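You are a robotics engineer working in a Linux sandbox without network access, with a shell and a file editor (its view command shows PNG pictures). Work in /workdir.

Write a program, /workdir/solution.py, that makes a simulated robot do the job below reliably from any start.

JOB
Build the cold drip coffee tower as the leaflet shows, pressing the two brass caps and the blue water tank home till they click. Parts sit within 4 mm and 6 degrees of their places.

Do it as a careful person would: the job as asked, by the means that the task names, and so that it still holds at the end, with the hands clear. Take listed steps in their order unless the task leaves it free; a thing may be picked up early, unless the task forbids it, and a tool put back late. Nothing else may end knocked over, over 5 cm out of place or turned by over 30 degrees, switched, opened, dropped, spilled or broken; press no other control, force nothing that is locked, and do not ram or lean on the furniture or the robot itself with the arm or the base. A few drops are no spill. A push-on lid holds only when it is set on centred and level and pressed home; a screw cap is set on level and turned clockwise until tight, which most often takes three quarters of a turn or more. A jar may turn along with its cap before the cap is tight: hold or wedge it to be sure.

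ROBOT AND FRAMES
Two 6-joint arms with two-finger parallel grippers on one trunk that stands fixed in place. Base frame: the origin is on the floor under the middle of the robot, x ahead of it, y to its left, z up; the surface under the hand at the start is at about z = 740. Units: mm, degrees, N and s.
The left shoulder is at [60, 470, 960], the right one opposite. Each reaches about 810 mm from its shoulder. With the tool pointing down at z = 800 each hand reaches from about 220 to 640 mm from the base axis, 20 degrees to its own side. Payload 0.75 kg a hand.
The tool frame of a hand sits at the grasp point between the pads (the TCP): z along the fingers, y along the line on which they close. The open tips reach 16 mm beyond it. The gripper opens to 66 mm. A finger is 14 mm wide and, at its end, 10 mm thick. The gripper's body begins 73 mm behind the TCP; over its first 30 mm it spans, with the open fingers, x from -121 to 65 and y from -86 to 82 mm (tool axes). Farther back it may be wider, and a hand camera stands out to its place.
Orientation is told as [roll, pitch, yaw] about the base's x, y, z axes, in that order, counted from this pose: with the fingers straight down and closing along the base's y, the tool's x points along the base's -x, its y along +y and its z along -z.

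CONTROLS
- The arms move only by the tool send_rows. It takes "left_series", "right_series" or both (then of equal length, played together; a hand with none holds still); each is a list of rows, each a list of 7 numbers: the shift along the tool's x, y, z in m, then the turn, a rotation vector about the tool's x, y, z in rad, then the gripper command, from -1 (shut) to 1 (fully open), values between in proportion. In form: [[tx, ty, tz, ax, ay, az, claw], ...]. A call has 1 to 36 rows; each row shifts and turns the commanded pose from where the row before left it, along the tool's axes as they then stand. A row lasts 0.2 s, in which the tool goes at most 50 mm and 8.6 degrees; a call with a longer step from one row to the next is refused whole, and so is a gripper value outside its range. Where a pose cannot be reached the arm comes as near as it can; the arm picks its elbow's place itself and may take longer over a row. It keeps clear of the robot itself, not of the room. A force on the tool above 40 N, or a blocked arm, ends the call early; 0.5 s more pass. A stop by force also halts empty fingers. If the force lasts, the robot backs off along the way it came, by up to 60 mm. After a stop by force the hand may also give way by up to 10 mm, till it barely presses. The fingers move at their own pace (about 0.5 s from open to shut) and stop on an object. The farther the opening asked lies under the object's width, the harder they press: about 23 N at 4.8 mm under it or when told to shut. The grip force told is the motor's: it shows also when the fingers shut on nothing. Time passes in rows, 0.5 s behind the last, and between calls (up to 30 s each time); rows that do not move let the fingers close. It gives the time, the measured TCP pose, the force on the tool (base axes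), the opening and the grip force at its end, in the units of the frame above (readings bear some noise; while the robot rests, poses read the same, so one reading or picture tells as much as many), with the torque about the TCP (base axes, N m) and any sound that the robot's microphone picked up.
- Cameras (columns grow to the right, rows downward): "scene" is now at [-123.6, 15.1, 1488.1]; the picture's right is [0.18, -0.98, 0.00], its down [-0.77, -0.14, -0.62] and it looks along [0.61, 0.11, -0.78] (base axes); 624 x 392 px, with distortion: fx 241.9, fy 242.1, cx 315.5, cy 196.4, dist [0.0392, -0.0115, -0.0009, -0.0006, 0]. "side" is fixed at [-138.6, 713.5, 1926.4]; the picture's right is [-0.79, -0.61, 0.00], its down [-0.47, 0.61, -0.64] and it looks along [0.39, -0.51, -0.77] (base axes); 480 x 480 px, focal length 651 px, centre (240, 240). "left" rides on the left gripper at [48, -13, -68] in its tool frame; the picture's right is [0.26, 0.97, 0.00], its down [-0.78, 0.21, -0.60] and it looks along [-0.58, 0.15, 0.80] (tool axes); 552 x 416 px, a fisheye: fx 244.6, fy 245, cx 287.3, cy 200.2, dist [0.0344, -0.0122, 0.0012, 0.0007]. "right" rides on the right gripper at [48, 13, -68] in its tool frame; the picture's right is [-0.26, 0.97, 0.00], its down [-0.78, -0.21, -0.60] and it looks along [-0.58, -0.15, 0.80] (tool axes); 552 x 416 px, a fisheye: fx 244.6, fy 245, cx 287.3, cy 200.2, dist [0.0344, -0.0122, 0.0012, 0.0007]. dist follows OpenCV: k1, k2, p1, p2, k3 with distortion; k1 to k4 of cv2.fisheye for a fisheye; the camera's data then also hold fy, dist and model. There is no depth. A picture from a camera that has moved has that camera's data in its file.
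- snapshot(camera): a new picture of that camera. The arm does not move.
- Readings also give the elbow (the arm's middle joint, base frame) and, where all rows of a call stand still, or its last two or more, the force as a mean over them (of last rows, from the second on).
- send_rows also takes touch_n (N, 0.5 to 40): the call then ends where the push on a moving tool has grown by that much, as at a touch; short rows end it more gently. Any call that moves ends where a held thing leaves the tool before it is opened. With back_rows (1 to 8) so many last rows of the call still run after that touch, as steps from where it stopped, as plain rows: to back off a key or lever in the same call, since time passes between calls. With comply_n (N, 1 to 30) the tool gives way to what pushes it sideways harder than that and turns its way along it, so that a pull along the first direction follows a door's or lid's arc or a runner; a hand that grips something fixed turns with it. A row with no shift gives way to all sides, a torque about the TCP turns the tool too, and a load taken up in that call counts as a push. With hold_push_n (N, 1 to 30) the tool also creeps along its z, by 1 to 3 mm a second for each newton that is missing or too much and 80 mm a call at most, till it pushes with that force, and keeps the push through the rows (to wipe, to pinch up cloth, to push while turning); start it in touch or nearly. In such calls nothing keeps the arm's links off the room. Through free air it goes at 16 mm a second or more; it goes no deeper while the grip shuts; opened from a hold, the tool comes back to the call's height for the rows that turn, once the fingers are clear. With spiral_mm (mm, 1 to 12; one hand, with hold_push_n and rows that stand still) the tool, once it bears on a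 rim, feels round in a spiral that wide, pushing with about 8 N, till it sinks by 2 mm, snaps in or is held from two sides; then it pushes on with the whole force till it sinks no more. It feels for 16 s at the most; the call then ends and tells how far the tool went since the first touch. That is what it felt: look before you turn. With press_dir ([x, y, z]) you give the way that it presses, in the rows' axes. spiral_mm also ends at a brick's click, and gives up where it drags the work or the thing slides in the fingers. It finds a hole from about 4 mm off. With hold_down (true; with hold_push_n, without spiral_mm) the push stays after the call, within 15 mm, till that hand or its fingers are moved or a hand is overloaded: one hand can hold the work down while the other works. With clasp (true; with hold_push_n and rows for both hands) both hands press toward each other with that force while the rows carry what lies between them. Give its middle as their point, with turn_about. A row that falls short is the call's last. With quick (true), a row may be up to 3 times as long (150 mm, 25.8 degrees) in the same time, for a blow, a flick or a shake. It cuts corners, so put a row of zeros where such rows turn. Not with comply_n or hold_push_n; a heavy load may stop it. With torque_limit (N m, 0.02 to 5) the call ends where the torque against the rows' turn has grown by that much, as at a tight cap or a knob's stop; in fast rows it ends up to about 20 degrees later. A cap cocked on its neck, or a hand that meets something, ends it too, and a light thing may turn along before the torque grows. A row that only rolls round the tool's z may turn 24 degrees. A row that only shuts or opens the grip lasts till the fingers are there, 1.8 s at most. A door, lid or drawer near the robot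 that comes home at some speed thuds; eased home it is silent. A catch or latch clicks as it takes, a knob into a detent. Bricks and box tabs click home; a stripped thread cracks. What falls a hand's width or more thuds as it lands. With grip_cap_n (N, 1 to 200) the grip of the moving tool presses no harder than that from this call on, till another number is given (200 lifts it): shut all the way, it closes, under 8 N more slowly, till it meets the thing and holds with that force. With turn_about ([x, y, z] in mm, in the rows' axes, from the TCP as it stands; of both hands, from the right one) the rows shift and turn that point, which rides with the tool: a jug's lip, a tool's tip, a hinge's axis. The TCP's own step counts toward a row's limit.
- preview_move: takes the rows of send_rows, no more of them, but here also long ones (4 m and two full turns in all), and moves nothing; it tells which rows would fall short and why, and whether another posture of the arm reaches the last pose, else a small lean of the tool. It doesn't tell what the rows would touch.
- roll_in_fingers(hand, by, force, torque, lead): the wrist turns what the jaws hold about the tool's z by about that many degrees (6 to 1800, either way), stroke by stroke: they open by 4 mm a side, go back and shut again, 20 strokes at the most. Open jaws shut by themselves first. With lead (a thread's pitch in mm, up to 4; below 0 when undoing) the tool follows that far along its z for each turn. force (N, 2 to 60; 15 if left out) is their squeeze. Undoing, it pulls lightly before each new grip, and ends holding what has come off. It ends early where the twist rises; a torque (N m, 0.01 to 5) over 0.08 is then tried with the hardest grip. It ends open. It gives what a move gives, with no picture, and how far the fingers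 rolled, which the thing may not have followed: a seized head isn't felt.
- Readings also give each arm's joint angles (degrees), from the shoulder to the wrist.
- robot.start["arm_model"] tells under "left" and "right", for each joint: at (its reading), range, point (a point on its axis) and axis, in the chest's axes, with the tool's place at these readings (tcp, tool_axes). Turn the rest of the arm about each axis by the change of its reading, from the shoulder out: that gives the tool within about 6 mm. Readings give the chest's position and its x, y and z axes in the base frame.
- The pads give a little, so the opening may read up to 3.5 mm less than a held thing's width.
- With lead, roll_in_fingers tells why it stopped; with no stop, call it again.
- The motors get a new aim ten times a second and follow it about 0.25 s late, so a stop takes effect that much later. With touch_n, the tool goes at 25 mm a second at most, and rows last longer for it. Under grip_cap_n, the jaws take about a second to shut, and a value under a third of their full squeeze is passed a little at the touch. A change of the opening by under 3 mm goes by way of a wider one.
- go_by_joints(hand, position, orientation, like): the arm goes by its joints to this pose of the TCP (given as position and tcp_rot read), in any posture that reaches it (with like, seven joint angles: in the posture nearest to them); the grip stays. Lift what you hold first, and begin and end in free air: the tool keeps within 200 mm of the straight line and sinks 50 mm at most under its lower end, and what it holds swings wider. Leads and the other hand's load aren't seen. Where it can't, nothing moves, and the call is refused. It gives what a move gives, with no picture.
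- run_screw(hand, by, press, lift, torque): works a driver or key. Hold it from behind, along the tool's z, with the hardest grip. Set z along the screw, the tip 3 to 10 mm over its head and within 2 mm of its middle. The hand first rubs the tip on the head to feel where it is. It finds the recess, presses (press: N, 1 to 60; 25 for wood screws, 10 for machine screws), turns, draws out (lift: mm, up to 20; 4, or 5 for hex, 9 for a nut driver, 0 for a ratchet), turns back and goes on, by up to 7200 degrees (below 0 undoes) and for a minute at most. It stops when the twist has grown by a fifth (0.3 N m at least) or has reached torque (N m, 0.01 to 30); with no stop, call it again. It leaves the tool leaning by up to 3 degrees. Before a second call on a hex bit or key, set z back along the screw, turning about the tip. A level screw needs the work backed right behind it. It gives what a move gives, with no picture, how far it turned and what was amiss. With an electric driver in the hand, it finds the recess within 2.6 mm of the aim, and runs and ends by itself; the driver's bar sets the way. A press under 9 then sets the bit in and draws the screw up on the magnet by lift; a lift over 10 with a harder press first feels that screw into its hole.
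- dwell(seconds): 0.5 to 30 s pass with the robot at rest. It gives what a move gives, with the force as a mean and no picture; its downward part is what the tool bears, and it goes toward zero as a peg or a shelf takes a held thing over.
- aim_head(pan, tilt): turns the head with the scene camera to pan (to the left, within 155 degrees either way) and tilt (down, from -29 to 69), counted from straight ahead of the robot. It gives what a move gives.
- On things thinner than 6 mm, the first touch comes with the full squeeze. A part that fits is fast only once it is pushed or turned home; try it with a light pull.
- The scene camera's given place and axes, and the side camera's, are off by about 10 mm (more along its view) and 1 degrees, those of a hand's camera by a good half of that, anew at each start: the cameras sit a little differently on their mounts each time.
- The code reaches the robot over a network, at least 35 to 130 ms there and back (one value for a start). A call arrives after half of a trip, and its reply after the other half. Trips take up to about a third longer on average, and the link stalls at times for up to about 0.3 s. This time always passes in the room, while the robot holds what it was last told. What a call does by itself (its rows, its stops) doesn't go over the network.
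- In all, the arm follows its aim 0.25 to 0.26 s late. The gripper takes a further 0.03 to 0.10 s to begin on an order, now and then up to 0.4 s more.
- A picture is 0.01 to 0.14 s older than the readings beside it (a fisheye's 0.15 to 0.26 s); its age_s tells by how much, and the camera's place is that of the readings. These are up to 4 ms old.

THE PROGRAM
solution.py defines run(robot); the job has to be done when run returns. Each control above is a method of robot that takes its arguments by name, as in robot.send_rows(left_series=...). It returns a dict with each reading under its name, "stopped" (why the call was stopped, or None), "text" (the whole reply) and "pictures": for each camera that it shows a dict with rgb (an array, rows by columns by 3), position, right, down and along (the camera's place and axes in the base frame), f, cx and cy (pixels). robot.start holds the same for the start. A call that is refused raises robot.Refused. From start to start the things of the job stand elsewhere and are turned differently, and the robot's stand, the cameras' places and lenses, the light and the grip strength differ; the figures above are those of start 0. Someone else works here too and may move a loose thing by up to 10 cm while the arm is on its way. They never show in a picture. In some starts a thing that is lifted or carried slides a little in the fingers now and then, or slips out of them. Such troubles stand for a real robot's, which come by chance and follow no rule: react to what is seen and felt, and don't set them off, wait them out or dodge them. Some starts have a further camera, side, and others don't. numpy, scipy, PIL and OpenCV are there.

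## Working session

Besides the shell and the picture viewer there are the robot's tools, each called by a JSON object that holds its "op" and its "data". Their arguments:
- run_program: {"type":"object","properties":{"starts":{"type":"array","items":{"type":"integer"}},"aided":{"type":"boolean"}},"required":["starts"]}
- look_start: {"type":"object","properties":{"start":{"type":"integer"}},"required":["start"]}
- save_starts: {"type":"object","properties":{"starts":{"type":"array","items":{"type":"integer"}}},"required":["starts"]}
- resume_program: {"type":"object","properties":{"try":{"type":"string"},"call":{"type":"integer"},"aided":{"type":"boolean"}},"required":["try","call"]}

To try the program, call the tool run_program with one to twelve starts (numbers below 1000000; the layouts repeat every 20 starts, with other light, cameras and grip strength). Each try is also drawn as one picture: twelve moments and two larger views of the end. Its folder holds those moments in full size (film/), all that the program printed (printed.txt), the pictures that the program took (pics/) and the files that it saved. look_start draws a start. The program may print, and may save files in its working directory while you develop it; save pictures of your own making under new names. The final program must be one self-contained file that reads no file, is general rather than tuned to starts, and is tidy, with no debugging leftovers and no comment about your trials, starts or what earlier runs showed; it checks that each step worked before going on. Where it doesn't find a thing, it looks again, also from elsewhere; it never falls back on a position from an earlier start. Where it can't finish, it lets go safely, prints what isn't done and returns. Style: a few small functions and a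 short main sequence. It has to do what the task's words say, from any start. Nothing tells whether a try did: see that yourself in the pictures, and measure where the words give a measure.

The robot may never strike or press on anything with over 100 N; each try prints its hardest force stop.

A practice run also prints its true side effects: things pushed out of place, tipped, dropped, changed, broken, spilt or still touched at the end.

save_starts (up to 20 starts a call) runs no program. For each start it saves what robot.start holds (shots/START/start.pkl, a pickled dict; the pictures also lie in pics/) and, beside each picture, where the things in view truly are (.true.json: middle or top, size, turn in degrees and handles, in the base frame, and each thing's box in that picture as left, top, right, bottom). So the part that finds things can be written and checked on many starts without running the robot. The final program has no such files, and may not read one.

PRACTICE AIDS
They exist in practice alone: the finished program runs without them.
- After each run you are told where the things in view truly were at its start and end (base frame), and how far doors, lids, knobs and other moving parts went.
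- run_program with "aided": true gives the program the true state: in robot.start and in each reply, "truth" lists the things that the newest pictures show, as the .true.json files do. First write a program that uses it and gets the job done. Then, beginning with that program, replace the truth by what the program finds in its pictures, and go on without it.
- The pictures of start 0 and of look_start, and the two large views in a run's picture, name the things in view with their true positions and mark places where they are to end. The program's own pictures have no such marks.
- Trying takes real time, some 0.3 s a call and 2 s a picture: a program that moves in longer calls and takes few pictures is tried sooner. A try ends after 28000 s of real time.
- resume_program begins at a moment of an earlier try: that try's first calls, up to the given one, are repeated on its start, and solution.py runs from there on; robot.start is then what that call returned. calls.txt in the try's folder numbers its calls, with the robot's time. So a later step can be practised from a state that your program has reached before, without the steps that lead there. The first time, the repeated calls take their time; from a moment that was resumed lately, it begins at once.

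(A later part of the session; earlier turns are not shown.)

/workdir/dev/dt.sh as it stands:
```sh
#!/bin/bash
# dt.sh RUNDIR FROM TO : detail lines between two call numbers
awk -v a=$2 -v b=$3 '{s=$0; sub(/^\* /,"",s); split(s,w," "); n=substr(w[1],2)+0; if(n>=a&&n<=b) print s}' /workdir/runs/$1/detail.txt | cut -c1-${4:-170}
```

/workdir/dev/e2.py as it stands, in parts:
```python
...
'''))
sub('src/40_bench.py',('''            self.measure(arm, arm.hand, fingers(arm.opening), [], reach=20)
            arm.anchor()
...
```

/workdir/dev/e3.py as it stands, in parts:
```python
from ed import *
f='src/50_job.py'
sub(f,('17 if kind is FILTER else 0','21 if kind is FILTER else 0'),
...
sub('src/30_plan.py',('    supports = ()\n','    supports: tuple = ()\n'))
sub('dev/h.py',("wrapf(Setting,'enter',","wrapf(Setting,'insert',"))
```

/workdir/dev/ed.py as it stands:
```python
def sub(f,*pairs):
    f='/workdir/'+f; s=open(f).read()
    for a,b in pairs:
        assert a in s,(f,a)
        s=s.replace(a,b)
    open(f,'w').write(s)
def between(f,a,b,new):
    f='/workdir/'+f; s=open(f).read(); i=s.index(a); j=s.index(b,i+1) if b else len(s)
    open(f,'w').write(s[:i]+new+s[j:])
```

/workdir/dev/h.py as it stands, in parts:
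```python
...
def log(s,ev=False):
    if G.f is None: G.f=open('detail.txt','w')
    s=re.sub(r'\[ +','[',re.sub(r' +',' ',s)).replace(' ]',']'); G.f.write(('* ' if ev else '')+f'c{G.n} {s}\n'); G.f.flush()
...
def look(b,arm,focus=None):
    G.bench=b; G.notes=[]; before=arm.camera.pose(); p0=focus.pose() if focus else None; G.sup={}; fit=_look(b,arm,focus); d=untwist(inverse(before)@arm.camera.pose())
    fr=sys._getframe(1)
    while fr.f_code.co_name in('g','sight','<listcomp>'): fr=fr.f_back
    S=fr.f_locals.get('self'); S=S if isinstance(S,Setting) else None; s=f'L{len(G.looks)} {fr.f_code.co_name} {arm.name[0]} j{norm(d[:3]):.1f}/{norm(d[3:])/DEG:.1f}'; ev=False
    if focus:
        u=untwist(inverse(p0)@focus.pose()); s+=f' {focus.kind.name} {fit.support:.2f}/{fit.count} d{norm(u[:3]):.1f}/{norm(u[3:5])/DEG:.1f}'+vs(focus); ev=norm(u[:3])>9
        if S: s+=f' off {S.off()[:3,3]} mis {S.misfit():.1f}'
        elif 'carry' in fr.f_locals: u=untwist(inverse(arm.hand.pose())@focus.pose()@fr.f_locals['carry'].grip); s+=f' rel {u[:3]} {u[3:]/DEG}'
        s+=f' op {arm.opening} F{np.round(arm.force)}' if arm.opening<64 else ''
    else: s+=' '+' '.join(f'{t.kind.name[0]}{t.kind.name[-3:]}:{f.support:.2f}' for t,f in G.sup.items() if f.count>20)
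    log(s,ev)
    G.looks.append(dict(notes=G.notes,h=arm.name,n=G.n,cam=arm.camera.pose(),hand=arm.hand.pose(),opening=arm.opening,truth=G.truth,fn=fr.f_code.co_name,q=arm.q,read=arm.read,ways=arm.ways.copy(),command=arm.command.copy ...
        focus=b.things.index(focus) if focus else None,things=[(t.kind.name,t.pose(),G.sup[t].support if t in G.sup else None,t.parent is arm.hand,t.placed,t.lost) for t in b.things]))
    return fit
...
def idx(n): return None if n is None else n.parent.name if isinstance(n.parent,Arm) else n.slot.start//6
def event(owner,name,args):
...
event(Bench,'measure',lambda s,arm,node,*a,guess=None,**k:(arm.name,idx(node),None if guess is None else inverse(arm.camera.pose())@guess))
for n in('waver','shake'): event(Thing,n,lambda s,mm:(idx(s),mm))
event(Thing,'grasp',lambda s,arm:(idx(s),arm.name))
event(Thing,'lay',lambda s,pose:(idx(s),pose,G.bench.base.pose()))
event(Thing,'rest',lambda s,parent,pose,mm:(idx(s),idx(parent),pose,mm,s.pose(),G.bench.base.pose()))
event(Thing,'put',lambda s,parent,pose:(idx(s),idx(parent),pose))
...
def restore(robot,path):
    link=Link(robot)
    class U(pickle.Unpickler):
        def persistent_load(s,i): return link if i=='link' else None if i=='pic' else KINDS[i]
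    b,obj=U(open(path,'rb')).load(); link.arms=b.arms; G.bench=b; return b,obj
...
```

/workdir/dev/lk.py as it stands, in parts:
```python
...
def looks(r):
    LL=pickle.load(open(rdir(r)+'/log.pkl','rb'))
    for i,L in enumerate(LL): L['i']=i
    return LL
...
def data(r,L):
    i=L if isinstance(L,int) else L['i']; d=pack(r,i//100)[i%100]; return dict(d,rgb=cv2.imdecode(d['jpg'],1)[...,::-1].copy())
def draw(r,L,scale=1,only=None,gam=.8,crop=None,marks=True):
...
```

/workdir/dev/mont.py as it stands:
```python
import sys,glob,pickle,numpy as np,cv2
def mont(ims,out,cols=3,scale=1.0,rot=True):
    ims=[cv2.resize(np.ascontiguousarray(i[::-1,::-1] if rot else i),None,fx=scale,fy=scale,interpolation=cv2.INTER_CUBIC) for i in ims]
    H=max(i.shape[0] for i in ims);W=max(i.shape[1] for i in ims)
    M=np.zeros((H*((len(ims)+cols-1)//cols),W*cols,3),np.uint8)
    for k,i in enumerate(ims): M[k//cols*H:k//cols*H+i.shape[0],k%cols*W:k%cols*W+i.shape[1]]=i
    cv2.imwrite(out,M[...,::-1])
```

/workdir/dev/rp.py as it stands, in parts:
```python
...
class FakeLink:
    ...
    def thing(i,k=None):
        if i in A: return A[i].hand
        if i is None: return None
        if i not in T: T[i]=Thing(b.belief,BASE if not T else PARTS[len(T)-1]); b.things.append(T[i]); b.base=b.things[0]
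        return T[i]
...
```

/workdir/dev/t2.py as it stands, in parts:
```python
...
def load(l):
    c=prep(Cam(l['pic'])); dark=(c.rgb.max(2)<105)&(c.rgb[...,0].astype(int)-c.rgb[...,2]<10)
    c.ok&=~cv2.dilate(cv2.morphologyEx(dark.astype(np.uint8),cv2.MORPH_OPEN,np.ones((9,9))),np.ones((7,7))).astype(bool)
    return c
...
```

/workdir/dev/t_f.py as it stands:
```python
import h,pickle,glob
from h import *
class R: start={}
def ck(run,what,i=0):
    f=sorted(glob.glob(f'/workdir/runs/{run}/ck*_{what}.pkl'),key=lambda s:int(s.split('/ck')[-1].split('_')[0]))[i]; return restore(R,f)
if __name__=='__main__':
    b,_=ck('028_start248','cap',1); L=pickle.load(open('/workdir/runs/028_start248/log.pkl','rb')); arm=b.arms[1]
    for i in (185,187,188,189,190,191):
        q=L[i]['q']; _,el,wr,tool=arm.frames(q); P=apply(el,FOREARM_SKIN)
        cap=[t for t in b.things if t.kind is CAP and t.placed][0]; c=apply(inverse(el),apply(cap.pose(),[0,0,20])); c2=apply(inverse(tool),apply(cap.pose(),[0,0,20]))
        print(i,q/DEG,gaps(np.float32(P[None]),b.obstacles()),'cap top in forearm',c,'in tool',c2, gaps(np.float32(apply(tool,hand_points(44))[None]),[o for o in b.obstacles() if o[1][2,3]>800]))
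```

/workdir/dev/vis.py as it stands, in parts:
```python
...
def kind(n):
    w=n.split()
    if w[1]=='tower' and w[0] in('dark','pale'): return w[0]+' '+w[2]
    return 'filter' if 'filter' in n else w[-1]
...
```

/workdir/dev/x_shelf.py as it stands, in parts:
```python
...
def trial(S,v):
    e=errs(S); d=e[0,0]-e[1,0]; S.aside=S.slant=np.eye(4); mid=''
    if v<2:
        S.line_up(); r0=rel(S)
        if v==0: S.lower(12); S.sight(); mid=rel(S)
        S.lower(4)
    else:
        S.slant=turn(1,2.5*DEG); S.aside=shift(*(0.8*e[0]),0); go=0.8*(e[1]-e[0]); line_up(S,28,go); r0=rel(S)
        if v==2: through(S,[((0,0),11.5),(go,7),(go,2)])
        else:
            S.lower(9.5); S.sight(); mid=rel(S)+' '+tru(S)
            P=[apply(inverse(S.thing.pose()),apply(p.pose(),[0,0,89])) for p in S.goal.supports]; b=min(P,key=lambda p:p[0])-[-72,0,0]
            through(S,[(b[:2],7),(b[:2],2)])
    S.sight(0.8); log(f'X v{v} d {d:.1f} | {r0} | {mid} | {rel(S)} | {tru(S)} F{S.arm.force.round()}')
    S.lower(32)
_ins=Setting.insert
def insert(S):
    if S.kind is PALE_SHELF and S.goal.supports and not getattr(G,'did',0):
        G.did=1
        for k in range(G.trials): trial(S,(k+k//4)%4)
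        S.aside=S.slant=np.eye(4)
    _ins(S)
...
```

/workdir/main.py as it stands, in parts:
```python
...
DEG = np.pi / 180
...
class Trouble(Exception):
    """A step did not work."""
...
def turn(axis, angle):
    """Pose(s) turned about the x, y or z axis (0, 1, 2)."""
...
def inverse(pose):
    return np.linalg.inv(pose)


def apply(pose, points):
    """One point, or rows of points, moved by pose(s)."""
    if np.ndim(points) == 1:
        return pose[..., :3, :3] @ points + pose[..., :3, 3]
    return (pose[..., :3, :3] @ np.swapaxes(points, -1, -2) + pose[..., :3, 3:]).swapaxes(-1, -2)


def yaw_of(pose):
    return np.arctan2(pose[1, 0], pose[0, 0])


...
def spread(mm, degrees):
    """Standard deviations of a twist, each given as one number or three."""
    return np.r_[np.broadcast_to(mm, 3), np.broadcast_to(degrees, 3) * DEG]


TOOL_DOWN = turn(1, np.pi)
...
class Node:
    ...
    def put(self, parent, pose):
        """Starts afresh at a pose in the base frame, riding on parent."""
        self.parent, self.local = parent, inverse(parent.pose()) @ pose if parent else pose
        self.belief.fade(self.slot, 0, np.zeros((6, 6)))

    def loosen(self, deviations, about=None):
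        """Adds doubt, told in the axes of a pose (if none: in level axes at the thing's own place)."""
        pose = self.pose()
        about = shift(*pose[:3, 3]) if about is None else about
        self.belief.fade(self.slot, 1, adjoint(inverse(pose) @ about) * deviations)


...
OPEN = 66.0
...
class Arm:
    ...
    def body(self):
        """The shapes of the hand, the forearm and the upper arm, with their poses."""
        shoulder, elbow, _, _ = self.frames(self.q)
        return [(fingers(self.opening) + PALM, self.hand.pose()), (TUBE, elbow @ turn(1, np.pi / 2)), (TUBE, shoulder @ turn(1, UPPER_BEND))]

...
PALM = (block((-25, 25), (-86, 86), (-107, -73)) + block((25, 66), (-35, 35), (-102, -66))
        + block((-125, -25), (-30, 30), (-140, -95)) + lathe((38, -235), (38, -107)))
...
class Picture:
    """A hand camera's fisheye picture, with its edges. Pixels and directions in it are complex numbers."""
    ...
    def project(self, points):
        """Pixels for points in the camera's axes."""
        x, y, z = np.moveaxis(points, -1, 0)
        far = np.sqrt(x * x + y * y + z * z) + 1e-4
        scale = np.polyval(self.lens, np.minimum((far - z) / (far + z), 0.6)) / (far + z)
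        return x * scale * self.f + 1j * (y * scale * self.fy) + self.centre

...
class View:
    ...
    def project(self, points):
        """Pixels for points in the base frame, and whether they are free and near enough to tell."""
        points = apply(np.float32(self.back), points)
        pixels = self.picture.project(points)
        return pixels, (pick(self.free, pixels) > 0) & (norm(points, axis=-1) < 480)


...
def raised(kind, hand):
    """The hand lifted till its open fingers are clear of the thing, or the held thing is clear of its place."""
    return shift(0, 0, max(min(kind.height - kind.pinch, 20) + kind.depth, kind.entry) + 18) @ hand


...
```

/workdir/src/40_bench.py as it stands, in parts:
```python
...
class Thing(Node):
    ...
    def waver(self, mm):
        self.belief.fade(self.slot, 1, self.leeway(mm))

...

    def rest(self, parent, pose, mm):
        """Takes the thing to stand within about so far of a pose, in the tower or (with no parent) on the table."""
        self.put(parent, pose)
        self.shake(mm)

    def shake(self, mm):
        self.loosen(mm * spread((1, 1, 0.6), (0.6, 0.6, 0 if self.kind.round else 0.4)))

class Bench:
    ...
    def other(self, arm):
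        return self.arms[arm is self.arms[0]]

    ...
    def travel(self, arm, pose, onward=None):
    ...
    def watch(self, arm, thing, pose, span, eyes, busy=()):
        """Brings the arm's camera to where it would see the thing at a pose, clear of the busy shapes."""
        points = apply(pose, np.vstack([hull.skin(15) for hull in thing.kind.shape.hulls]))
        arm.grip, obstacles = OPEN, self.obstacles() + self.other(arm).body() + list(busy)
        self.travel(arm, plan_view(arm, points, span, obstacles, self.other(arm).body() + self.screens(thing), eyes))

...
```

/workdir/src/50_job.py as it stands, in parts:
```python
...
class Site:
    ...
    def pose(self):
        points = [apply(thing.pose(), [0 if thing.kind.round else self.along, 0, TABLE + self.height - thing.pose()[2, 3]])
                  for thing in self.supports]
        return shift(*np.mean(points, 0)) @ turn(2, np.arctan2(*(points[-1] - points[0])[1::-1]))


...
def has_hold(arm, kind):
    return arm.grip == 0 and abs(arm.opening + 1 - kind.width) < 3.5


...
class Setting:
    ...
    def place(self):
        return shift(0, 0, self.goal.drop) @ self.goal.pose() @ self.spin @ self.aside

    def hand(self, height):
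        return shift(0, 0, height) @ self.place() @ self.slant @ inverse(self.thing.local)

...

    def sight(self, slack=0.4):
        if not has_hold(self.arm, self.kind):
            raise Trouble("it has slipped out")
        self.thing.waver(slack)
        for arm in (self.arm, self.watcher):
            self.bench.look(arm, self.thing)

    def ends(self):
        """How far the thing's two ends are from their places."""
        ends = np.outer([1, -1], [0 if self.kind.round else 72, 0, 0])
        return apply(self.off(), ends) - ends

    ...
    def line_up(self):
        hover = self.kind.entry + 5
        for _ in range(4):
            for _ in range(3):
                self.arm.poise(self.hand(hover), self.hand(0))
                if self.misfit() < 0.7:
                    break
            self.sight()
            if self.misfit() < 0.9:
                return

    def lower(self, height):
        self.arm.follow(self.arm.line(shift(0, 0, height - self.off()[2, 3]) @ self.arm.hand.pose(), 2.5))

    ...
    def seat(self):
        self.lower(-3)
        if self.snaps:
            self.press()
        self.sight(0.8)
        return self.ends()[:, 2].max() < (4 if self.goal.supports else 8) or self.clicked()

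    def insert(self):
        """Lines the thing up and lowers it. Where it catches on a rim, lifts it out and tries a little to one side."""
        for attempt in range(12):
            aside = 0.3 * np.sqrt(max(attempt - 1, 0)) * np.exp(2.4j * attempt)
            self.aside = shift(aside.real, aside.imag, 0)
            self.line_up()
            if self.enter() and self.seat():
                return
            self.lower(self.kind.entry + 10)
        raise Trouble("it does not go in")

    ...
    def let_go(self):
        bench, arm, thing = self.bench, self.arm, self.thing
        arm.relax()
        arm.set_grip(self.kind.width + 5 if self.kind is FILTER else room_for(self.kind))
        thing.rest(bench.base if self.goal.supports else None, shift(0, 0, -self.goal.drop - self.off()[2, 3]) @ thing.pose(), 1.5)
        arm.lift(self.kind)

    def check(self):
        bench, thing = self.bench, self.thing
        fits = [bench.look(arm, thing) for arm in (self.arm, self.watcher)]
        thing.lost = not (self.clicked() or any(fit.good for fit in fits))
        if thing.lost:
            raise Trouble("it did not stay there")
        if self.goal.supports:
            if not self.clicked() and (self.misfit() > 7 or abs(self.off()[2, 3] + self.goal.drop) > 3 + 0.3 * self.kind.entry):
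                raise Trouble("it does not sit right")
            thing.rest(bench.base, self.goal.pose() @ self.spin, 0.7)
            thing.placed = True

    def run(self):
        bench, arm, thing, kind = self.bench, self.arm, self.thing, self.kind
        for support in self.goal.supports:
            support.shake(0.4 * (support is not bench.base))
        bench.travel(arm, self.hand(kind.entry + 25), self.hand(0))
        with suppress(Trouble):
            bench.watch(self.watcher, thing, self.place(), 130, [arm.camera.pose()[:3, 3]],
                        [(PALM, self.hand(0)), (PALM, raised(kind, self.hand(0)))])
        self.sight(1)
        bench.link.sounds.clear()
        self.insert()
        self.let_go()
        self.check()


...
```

```bash
cd /workdir; grep -E " X |^\*" runs/030_start243/detail.txt | cut -c1-220
```

```text
c14 X v0 d 1.3 | [0.5 -0.4 -14.7] [-1.6 -0.5 -14.6] | [0.7 0.3 -3.7] [-1.5 0. -3.5] | [-0.8 3. -1.] [-2.9 2.4 -0.7] | T 9 10 F[-5. -6. 6.]
c26 X v1 d 2.2 | [1. 0.1 -17.] [-1.3 -0. -16.7] | | [3.1 3.1 -11.3] [0.8 2.9 -10.4] | T 19 21 F[11. 11. 10.]
c35 X v2 d 2.3 | [1. 0.3 -15.1] [-1.2 0.4 -22.1] | | [0.6 0.9 -0.] [-1.8 0.7 -3.8] | T 9 13 F[12. 11. 4.]
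c45 X v3 d 2.4 | [1.4 0.2 -15.2] [-0.9 -0.2 -20.9] | [1.3 2.2 -10.3] [-1.2 1.2 -12.6] T 19 21 | [-0.1 5.1 -10.9] [-2.3 2.8 -3.] | T 7 23 F[4. 4. 22.]
c55 X v0 d 2.5 | [1.6 -0.4 -10.7] [-0.9 -0.6 -9.8] | [1.8 0.9 -10.] [-0.6 0.9 -4.] | [2. 3.5 -10.5] [-0.3 3.2 -1.3] | T 8 22 F[12. 13. 7.]
c78 X v1 d 2.5 | [1.2 -0. -17.3] [-1.4 -0.2 -17.4] | | [1.8 1.4 -11.] [-0.8 0.7 -11.3] | T 19 21 F[12. 13. 10.]
c87 X v2 d 2.6 | [0.7 -0.6 -14.8] [-1.8 -0.8 -21.8] | | [1.3 1.9 0.3] [-1.3 1.2 -1.5] | T 9 10 F[13. 16. 7.]
c103 X v3 d 2.6 | [0.9 0.7 -14.2] [-1.6 0.5 -20.4] | [1.3 1.7 -9.1] [-1.4 1. -6.9] T 10 21 | [1.5 3.5 -10.] [-1. 2. -1.9] | T 7 22 F[11. 14. 11.]
* c104 END looks 52 t896.0 wall 165 cpu 11 mem 129
```

```bash
cd /workdir/dev; export OPENBLAS_NUM_THREADS=1; ./dt.sh 030_start243 14 36 150; python3 - <<'E'
from lk import *
r='030_start243'; LL=looks(r)
ids=[i for i,L in enumerate(LL) if 28<=L['n']<=33][-2:]; print(ids)
for i in ids: print([(t[0],None if t[2] is None else round(t[2],2)) for t in LL[i]['things'] if t[4]])
mont([draw(r,LL[i],1.7,only=['pale post','pale shelf']) for i in ids],'/workdir/v/a.png',2)
E
```

```text
c14 L7 trial l j0.3/0.0 pale shelf 0.71/164 d1.8/0.1 e[1.8 5.2 0.7] lean 1.1/1 foot 210
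c14 X v0 d 1.3 | [0.5 -0.4 -14.7] [-1.6 -0.5 -14.6] | [0.7 0.3 -3.7] [-1.5 0. -3.5] | [-0.8 3. -1.] [-2.9 2.4 -0.7] | T 9 10 F[-5. -6. 6.]
c19 L8 line_up r j0.4/0.2 pale shelf 0.91/395 d0.8/0.1 e[0.5 4.9 1.] lean 0.3/0 foot 228 off [1.3 -0.1 28.5] mis 1.4 op 55.2 F[2. 2. 3.]
c20 L9 line_up l j0.2/0.0 pale shelf 0.78/90 d0.8/0.1 e[0.6 5.2 0.3] lean 0.3/0 foot 228 off [1.6 -0.2 27.8] mis 1.7
c22 L10 line_up r j0.1/0.0 pale shelf 0.91/392 d0.2/0.1 e[0.9 4.7 0.8] lean 0.2/0 foot 226 off [0. 0. 26.3] mis 0.1 op 55.2 F[-1. -0. 2.]
c23 L11 line_up l j0.1/0.0 pale shelf 0.74/87 d0.2/0.0 e[0.9 4.7 0.6] lean 0.2/0 foot 226 off [0.1 -0. 26.1] mis 0.2
c25 L12 trial r j0.1/0.0 pale shelf 0.91/396 d0.3/0.4 e[1.6 4.9 -2.] lean 1.5/2 foot 220 op 55.2 F[11. 11. 10.]
c26 L13 trial l j0.1/0.0 pale shelf 0.74/172 d1.8/0.3 e[2. 4.5 -0.3] lean 1.7/2 foot 220
c26 X v1 d 2.2 | [1. 0.1 -17.] [-1.3 -0. -16.7] | | [3.1 3.1 -11.3] [0.8 2.9 -10.4] | T 19 21 F[11. 11. 10.]
c31 L14 line_up r j0.1/0.0 pale shelf 0.89/394 d0.1/0.3 e[0.9 4.9 -0.1] lean 2.8/3 foot 224 op 55.2 F[14. 15. 3.]
c32 L15 line_up l j0.1/0.0 pale shelf 0.79/91 d0.5/0.1 e[1. 4.9 0.4] lean 2.8/3 foot 224
c34 L16 trial r j0.0/0.0 pale shelf 0.88/381 d0.3/0.6 e[2. 5.5 0.3] lean 1.8/1 foot 210 op 55.2 F[12. 11. 4.]
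c35 L17 trial l j0.1/0.0 pale shelf 0.68/159 d0.5/0.2 e[2.3 5.5 0.7] lean 1.7/1 foot 210
c35 X v2 d 2.3 | [1. 0.3 -15.1] [-1.2 0.4 -22.1] | | [0.6 0.9 -0.] [-1.8 0.7 -3.8] | T 9 13 F[12. 11. 4.]
[14, 15]
[('base', 0.0), ('dark shelf', 0.0), ('dark post', 0.0), ('dark post', 0.0), ('pale post', 0.0), ('pale post', 0.0), ('dish', 0.0), ('funnel', 0.0), ('filter', 0.0), ('beaker', 0.0)]
[('base', np.float64(0.95)), ('dark shelf', np.float64(0.82)), ('dark post', 0.0), ('dark post', np.float64(0.88)), ('pale post', np.float64(0.77)), ('pale post', np.float64(0.58)), ('dish', np.float64(0.7)), ('funnel', np.float64(0.86)), ('filter', np.float64(0.78)), ('beaker', np.float64(0.51))]
```

View /workdir/v/a.png

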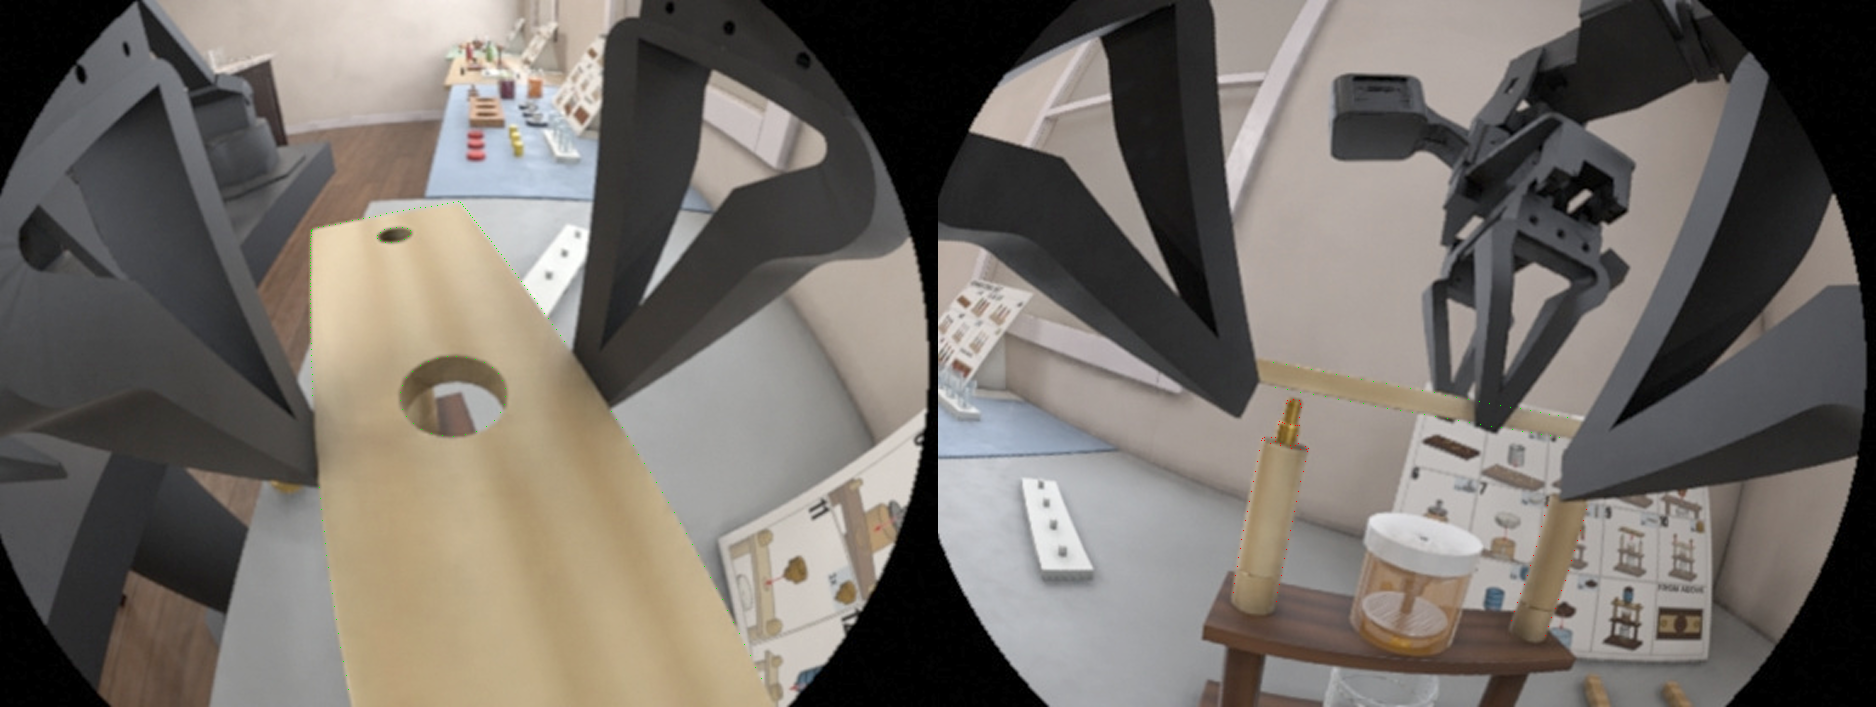

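```bash
cd /workdir/dev; export OPENBLAS_NUM_THREADS=1; python3 - <<'E'
from t_f import *
import lk
b,S=ck('028_start243','enterpaleshelf'); L=lk.looks('028_start243'); pic=Picture(lk.data('028_start243',L[186]))
np.set_printoptions(precision=2)
for a in b.arms:
    C=a.camera.local; print(a.name,C[:3,3],'along',C[:3,2],'down',C[:3,1])
    print(' tips',pic.project(apply(inverse(C),np.array([[2,33,16],[2,-33,16],[2,0,16.]]))).round())
    for aim in (90,68,50,35):
        H=turn(1,-aim*DEG)@TOOL_DOWN; print(' aim',aim,'tool z',H[:3,2],'tool x',H[:3,0],pic.project(apply(inverse(H@C),np.array([[1e4,0,0]]))).round())
for r in (242,243,247,248,249,250,253,255):
    LL=lk.looks(f'028_start{r}'); l=[l for l in LL if l['fn']=='line_up' and l['things'][l['focus']][0]=='pale shelf' and not l['things'][l['focus']][3]][0]
    P=l['things'][l['focus']][1]; e=apply(inverse(P),l['cam'][:3,3]); print(r,l['h'],'eye in shelf',e.round(),'q',(l['q']/DEG).round(),'tool z',l['hand'][:3,2],'shelf',P[:2,3].round(),round(yaw_of(P)/DEG))
import json; print(json.load(open('/workdir/start0/pics/000_left.json')).keys())
E
```

```text
left [ 38.25  -7.41 -60.76] along [-0.57  0.16  0.81] down [-0.78  0.22 -0.59]
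 tips [364.+178.j 187.+135.j 278.+155.j]
 aim 90 tool z [1. 0. 0.] tool x [ 0.  0. -1.] [286.+45.j]
 aim 68 tool z [ 0.93  0.   -0.37] tool x [-0.37  0.   -0.93] [261.+137.j]
 aim 50 tool z [ 0.77  0.   -0.64] tool x [-0.64  0.   -0.77] [244.+212.j]
 aim 35 tool z [ 0.57  0.   -0.82] tool x [-0.82  0.   -0.57] [231.+275.j]
right [ 41.18  11.56 -64.18] along [-0.58 -0.15  0.8 ] down [-0.77 -0.22 -0.6 ]
 tips [370.+139.j 202.+180.j 282.+159.j]
 aim 90 tool z [1. 0. 0.] tool x [ 0.  0. -1.] [284.+43.j]
 aim 68 tool z [ 0.93  0.   -0.37] tool x [-0.37  0.   -0.93] [308.+135.j]
 aim 50 tool z [ 0.77  0.   -0.64] tool x [-0.64  0.   -0.77] [326.+210.j]
 aim 35 tool z [ 0.57  0.   -0.82] tool x [-0.82  0.   -0.57] [339.+273.j]
242 left eye in shelf [ -34. -198.    7.] q [-66.  28.  85.  70.  48. -96.] tool z [ 0.85 -0.17 -0.5 ] shelf [538. -33.] -93
243 left eye in shelf [ 63. 185.   8.] q [-82.  45.  56.  61.  78. -95.] tool z [ 0.86  0.01 -0.5 ] shelf [435. -81.] 108
247 left eye in shelf [  -0. -237.   68.] q [-40.  16.  91. -40.  38.  56.] tool z [ 0.22 -0.71 -0.67] shelf [464. -99.] -161
248 left eye in shelf [ 15. 242.  12.] q [-85.  33.  74.  64.  67. -98.] tool z [ 0.85 -0.18 -0.5 ] shelf [ 418. -108.] 81
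249 left eye in shelf [ -24. -200.   12.] q [-27.  37.  69. -64.  63.  95.] tool z [-0.09 -0.86 -0.5 ] shelf [477. -70.] -179
250 left eye in shelf [ -19. -239.   61.] q [-57.  -1. 113.  -8.  21.   9.] tool z [ 0.36 -0.64 -0.68] shelf [386. -85.] -146
253 left eye in shelf [ -24. -201.   10.] q [-30.  43.  59. -62.  73.  95.] tool z [-0.26 -0.83 -0.5 ] shelf [426. -86.] 168
255 left eye in shelf [ -57. -230.   69.] q [-75.  37.  55.  45.  69. -72.] tool z [ 0.72 -0.16 -0.67] shelf [ 483. -113.] -89
dict_keys(['position', 'right', 'down', 'along', 'f', 'cx', 'cy', 'fy', 'dist', 'model', 'age_s'])
```

```bash
cd /workdir/dev; export OPENBLAS_NUM_THREADS=1; cat > e4.py <<'E'
from ed import *
f='src/50_job.py'
sub('src/40_bench.py',('''        arm.grip, obstacles = OPEN, self.obstacles() + self.other(arm).body() + list(busy)
''','''        arm.grip = OPEN if thing.kind.round else 4  # open fingers would hide a long thing's ends
        obstacles = self.obstacles() + self.other(arm).body() + list(busy)
'''),
('''    def rest(self, parent, pose, mm):
        """Takes the thing to stand within about so far of a pose, in the tower or (with no parent) on the table."""
        self.put(parent, pose)
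        self.shake(mm)

    def shake(self, mm):
        self.loosen(mm * spread((1, 1, 0.6), (0.6, 0.6, 0 if self.kind.round else 0.4)))''',
'''    def rest(self, parent, pose, mm, degrees):
        """Takes the thing to stand within about so far of a pose, in the tower or (with no parent) on the table."""
        self.put(parent, pose)
        self.shake(mm, degrees)

    def shake(self, mm, degrees):
        self.loosen(spread((mm, mm, 0.5 * mm), (degrees, degrees, 0 if self.kind.round else 0.4 * mm)))'''))
sub(f,('@ thing.pose(), 1.5)','@ thing.pose(), 1.5, 0.9)'),('self.goal.pose() @ self.spin, 0.7)','self.goal.pose() @ self.spin, 0.7, 0.2)'),
('''    def sight(self, slack=0.4):
        if not has_hold(self.arm, self.kind):
            raise Trouble("it has slipped out")
        self.thing.waver(slack)
        for arm in (self.arm, self.watcher):
            self.bench.look(arm, self.thing)
''','''    def glance(self, slack=0.4):
        if not has_hold(self.arm, self.kind):
            raise Trouble("it has slipped out")
        self.thing.waver(slack)
        self.bench.look(self.arm, self.thing)

    def sight(self):
        self.glance()
        self.bench.look(self.watcher, self.thing)

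    def change_view(self):
        """Takes the other hand's camera round to look across the last line of sight."""
        with suppress(Trouble):
            self.bench.watch(self.watcher, self.thing, self.place(), 130, [self.eye],
                             [(PALM, self.hand(0)), (PALM, raised(self.kind, self.hand(0)))])
        self.eye = self.watcher.camera.pose()[:3, 3]
        self.sight()

    def unsettle(self):
        """Allows for a touch that has moved the supports and the hand."""
        self.arm.hand.loosen(spread(0.7, 0.1))
        for support in self.goal.supports:
            if support is not self.bench.base:
                support.shake(0.4, 0.1)
'''),
('''        self.sight()
        return self.ends()[:, 2].max() < self.kind.entry - 3''','''        self.glance()
        return self.ends()[:, 2].max() < self.kind.entry - 3'''),
('        self.sight(0.8)\n','        self.glance(0.8)\n'),
('''            self.lower(self.kind.entry + 10)
''','''            self.lower(self.kind.entry + 15)
            self.unsettle()
            self.change_view()
'''))
between(f,'''    def run(self):
        bench, arm''','''        self.insert()
''','''    def run(self):
        self.unsettle()
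        self.bench.travel(self.arm, self.hand(self.kind.entry + 25), self.hand(0))
        self.thing.waver(1)
        self.eye = self.arm.camera.pose()[:3, 3]
        for _ in range(1 if self.kind.round or not self.goal.supports else 2):
            self.change_view()
        self.bench.link.sounds.clear()
''')
sub('dev/h.py',("for n in('waver','shake'): event(Thing,n,lambda s,mm:(idx(s),mm))","for n in('waver','shake'): event(Thing,n,lambda s,*mm:(idx(s),*mm))"),("lambda s,parent,pose,mm:(idx(s),idx(parent),pose,mm,","lambda s,parent,pose,*mm:(idx(s),idx(parent),pose,mm,"),("('g','sight','<listcomp>')","('g','sight','glance','<listcomp>')"))
sub('dev/x_shelf.py',('S.lower(12); S.sight()','S.lower(12); S.glance()'),('S.lower(9.5); S.sight()','S.lower(9.5); S.glance()'),('S.sight(0.8)','S.glance(0.8)'),('    S.lower(32)\n','    S.lower(35); S.unsettle(); S.change_view()\n'),
("log(f'X v{v} d {d:.1f} |","log(f'X v{v} d {d:.1f} eye {np.arctan2(*apply(inverse(S.place()),S.eye)[1::-1])/DEG:.0f} |"))
E
python3 e4.py; cd ..; python3 build.py; cat > solution.py <<'E'
import sys; sys.path[:0]=['/workdir/dev','/workdir']
import h,x_shelf
from h import G
def job(robot):
    b,S=h.restore(robot,'/workdir/runs/028_start243/ck423_enterpaleshelf.pkl')
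    for a in b.arms: a.anchored=True
    S.aside=S.slant=h.np.eye(4); S.eye=S.arm.camera.pose()[:3,3]; S.unsettle(); S.change_view(); S.change_view()
    for k in range(10): x_shelf.trial(S,[0,0,1,1,2,2,0,1,2,0][k])
def run(robot): h.run(robot,job)
E
```

```text
(no output)
```

{"op": "resume_program", "data": {"try": "028_start243", "call": 423, "aided": true}}

```text
start 243: the program ran to its end; ended at 1119 s after 199 calls; force stops 0; side effects: tower high is still touched; picture: runs/031_start243/film.png
truly, at the start (base frame, mm): coffee tower base middle [431.0, -85.0, 759.0], turned 108.0 degrees; dark tower post middle [579.0, 371.0, 811.0], turned -119.0 degrees; pale tower post middle [523.0, 269.0, 802.0], turned -119.0 degrees; dark tower post middle [551.0, 320.0, 811.0], turned -119.0 degrees; pale tower post middle [496.0, 218.0, 802.0], turned -119.0 degrees; dark tower shelf middle [469.0, -317.0, 758.0], turned -96.0 degrees; pale tower shelf middle [558.0, -326.0, 758.0], turned -96.0 degrees; small glass beaker middle [482.0, 103.0, 775.0], turned 5.0 degrees; amber coffee funnel middle [340.0, 415.0, 770.0], turned -98.0 degrees; steel filter disc middle [312.0, 279.0, 754.0], turned -18.0 degrees; white drip dish middle [386.0, 276.0, 748.0], turned 95.0 degrees; brass drip nozzle middle [291.0, 4.0, 757.0], turned 1.0 degrees; wooden tank lid middle [333.0, 170.0, 753.0], turned 106.0 degrees; brass post cap middle [588.0, -44.0, 750.0], turned 158.0 degrees; brass post cap middle [595.0, -92.0, 750.0], turned 96.0 degrees; blue water tank middle [365.0, -487.0, 776.0], turned -175.0 degrees
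truly, at the end (base frame, mm): coffee tower base middle [431.0, -85.0, 759.0], turned 108.0 degrees; dark tower post middle [454.0, -154.0, 819.0], turned -84.0 degrees; pale tower post middle [409.0, -17.0, 911.0], turned -155.0 degrees; dark tower post middle [409.0, -17.0, 819.0], turned -98.0 degrees; pale tower post middle [454.0, -154.0, 911.0], turned 132.0 degrees; dark tower shelf middle [432.0, -85.0, 856.0], turned -72.0 degrees; pale tower shelf middle [436.0, -89.0, 979.0], turned -72.0 degrees; small glass beaker middle [432.0, -86.0, 795.0], turned 2.0 degrees; amber coffee funnel middle [433.0, -86.0, 873.0], turned -42.0 degrees; steel filter disc middle [432.0, -85.0, 880.0], turned 65.0 degrees; white drip dish middle [433.0, -85.0, 904.0], turned 163.0 degrees; brass drip nozzle middle [291.0, 4.0, 757.0], turned 1.0 degrees; wooden tank lid middle [333.0, 170.0, 753.0], turned 106.0 degrees; brass post cap middle [588.0, -44.0, 750.0], turned 158.0 degrees; brass post cap middle [595.0, -92.0, 750.0], turned 96.0 degrees; blue water tank middle [365.0, -487.0, 776.0], turned -175.0 degrees
```

```bash
cd /workdir; grep -E " X |^\*" runs/031_start243/detail.txt | cut -c1-220; dev/dt.sh 031_start243 0 16 140
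```

```text
c29 X v0 d 1.9 eye -13 | [0.5 0.4 -16.1] [-1.4 0.3 -15.6] | [0.8 0.5 -4.9] [-1. 0.2 -4.5] | [0.3 2.5 -2.6] [-1.5 1.9 3.1] | T -1 10 F[2. 2. 6.]
c41 X v0 d 2.2 eye 70 | [0.6 -0.5 -14.6] [-1.7 -0.6 -14.5] | [1.2 0.5 -3.4] [-1.1 0.3 -3.1] | [2.2 2.1 -1.4] [-0.1 1.8 -1.] | T 9 10 F[12. 13. 6.]
c61 X v1 d 2.4 eye -37 | [1.1 -0.3 -14.5] [-1.4 -0. -14.6] | | [1. 0.8 -8.7] [-1.5 0.6 -4.8] | T 12 21 F[12. 11. 6.]
c86 X v1 d 2.6 eye 59 | [1.6 -0.5 -13.] [-1. -0.5 -13.8] | | [2.4 1.6 -9.7] [-0.3 1.4 -10.] | T 19 21 F[12. 12. 9.]
c103 X v2 d 2.6 eye -37 | [0.3 0.3 -16.2] [-2.2 0.5 -22.9] | | [-0.2 0.9 1.5] [-2.7 0.9 -3.4] | T 8 14 F[12. 13. 5.]
c118 X v2 d 2.7 eye 59 | [0.4 0.1 -14.4] [-2.2 -0.1 -21.7] | | [0.6 2.1 2.] [-2.1 1.7 -2.6] | T 9 12 F[12. 13. 4.]
c134 X v0 d 2.6 eye -37 | [1.3 0.3 -17.4] [-1.4 0. -16.7] | [2.4 1.5 -10.5] [-0.3 1. -9.4] | [2.8 4.1 -9.6] [0.1 3.5 -9.2] | T 19 22 F[11. 12. 10.]
c150 X v1 d 2.3 eye 59 | [1.2 -0.4 -14.] [-1.1 -0.3 -14.4] | | [1.3 1.1 -7.8] [-0.8 0.7 -0.3] | T 7 22 F[12. 14. 7.]
c175 X v2 d 2.3 eye -37 | [1.4 -0. -15.4] [-0.9 -0.2 -21.5] | | [1. 0.4 -7.6] [-1.2 0.8 -1.3] | T 7 22 F[10. 13. 8.]
c194 X v0 d 1.5 eye 46 | [1.2 0.7 -17.4] [-2. 0.3 -16.6] | [1.1 2.8 -10.2] [-2.1 1.9 -10.] | [0.9 5.5 -10.2] [-2.3 3.9 -10.] | T 18 22 F[11. 14. 11.]
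* c199 END looks 90 t1118.8 wall 357 cpu 22 mem 138
c2 L0 change_view r j0.5/0.0 pale shelf 0.91/400 d0.6/0.2 e[2. 4.3 1.6] lean 0.5/0 foot 243 off [-5.1 -0.6 44.1] mis 5.2 op 55.1 F[8. 7. 1.]
c3 L1 change_view l j0.9/0.1 pale shelf 0.00/0 d0.3/0.0 e[2.1 4.1 1.7] lean 0.5/0 foot 243 off [-5.5 -0.5 44.2] mis 5.5 op 3.2 F[-3. 16. 0.]
c6 L2 change_view r j0.2/0.0 pale shelf 0.91/396 d0.3/0.1 e[1.5 5. 1.6] lean 0.3/0 foot 246 off [-5.7 -0.9 47.1] mis 5.8 op 55.1 F[4. 2. -1.
c7 L3 change_view l j3.4/0.5 pale shelf 0.00/0 d0.0/0.0 e[1.5 5. 1.7] lean 0.3/0 foot 247 off [-5.7 -1.2 47.2] mis 5.9 op 3.2 F[2. -1. 4.]
c11 L4 line_up r j0.1/0.0 pale shelf 0.90/396 d0.2/0.1 e[2. 4.4 1.1] lean 0.2/0 foot 224 off [1. -1.9 24.6] mis 2.3 op 55.1 F[5. 4. -2.]
c12 L5 line_up l j0.3/0.1 pale shelf 0.74/71 d1.0/0.0 e[3. 4.5 1.2] lean 0.2/0 foot 224 off [0.7 -3. 24.7] mis 3.4 op 3.2 F[-1. 1. 3.]
c16 L6 line_up r j0.1/0.0 pale shelf 0.90/393 d0.1/0.2 e[2.3 4.3 1.1] lean 0.1/0 foot 225 off [0.2 -1. 25.6] mis 1.1 op 55.1 F[14. 14. 3.]
```

```bash
cd /workdir/dev; export OPENBLAS_NUM_THREADS=1; ./dt.sh 031_start243 124 150 120; python3 - <<'E'
from lk import *
r='031_start243'; LL=looks(r)
ids=[i for i,L in enumerate(LL) if 124<=L['n']<=150 and L['h']=='left' and L['fn']=='line_up']; ids=[1,3,ids[0],ids[-1]]; print(ids)
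mont([draw(r,LL[i],1.6,only=['pale post','pale shelf']) for i in ids],'/workdir/v/a.png',2)
E
```

```text
c125 L56 line_up r j0.0/0.0 pale shelf 0.89/396 d0.0/0.2 e[2.3 4.9 1.4] lean 0.3/0 foot 221 off [-0. -0. 21.9] mis 0.2 o
c126 L57 line_up l j0.4/0.0 pale shelf 0.93/25 d1.4/0.0 e[3.5 4.4 1.1] lean 0.3/0 foot 221 off [-0.9 -0.9 21.6] mis 1.4 
c129 L58 line_up r j0.0/0.0 pale shelf 0.89/398 d0.0/0.1 e[2.5 4.9 1.1] lean 0.4/1 foot 225 off [-0.1 -0.2 26.6] mis 0.5
c130 L59 line_up l j0.1/0.0 pale shelf 0.00/0 d0.0/0.0 e[2.5 4.9 1.1] lean 0.4/1 foot 225 off [-0.1 -0.2 26.6] mis 0.4 o
c132 L60 trial r j0.0/0.0 pale shelf 0.90/397 d0.0/0.0 e[2.7 5.2 -1.1] lean 0.8/1 foot 220 op 55.0 F[13. 13. 6.]
c134 L61 trial r j0.0/0.0 pale shelf 0.89/396 d0.1/0.9 e[2.9 5.5 -1.5] lean 2.2/3 foot 220 op 55.0 F[11. 12. 10.]
c134 X v0 d 2.6 eye -37 | [1.3 0.3 -17.4] [-1.4 0. -16.7] | [2.4 1.5 -10.5] [-0.3 1. -9.4] | [2.8 4.1 -9.6] [0.1 3.5 -9.
c138 L62 change_view r j0.0/0.0 pale shelf 0.90/396 d0.0/0.2 e[2.2 5.2 -0.6] lean 2.4/3 foot 235 off [-3. -3.4 34.9] mis
c139 L63 change_view l j2.4/0.1 pale shelf 0.00/0 d0.1/0.0 e[2.2 5.2 -0.5] lean 2.4/3 foot 235 off [-3.1 -3.2 35.] mis 6
c143 L64 line_up r j0.0/0.0 pale shelf 0.90/397 d0.0/0.1 e[2.6 4.9 1.7] lean 0.4/1 foot 225 off [-0.6 -1.1 26.2] mis 1.4
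c144 L65 line_up l j0.4/0.1 pale shelf 0.00/0 d0.0/0.0 e[2.6 4.9 1.7] lean 0.4/1 foot 225 off [-0.6 -1.1 26.2] mis 1.4 o
c147 L66 line_up r j0.0/0.0 pale shelf 0.89/397 d0.0/0.1 e[2.1 5. 2.3] lean 0.1/0 foot 222 off [-0. 0.3 23.8] mis 0.4 op
c148 L67 line_up l j0.1/0.0 pale shelf 0.00/0 d0.0/0.0 e[2.1 5. 2.3] lean 0.1/0 foot 222 off [-0.1 0.3 23.8] mis 0.3 op 
c150 L68 trial r j0.0/0.0 pale shelf 0.89/396 d0.7/2.9 e[2.4 4.7 -0.9] lean 3.2/5 foot 208 op 54.8 F[12. 14. 7.]
c150 X v1 d 2.3 eye 59 | [1.2 -0.4 -14.] [-1.1 -0.3 -14.4] | | [1.3 1.1 -7.8] [-0.8 0.7 -0.3] | T 7 22 F[12. 14. 7.]
[1, 3, 57, 67]
```

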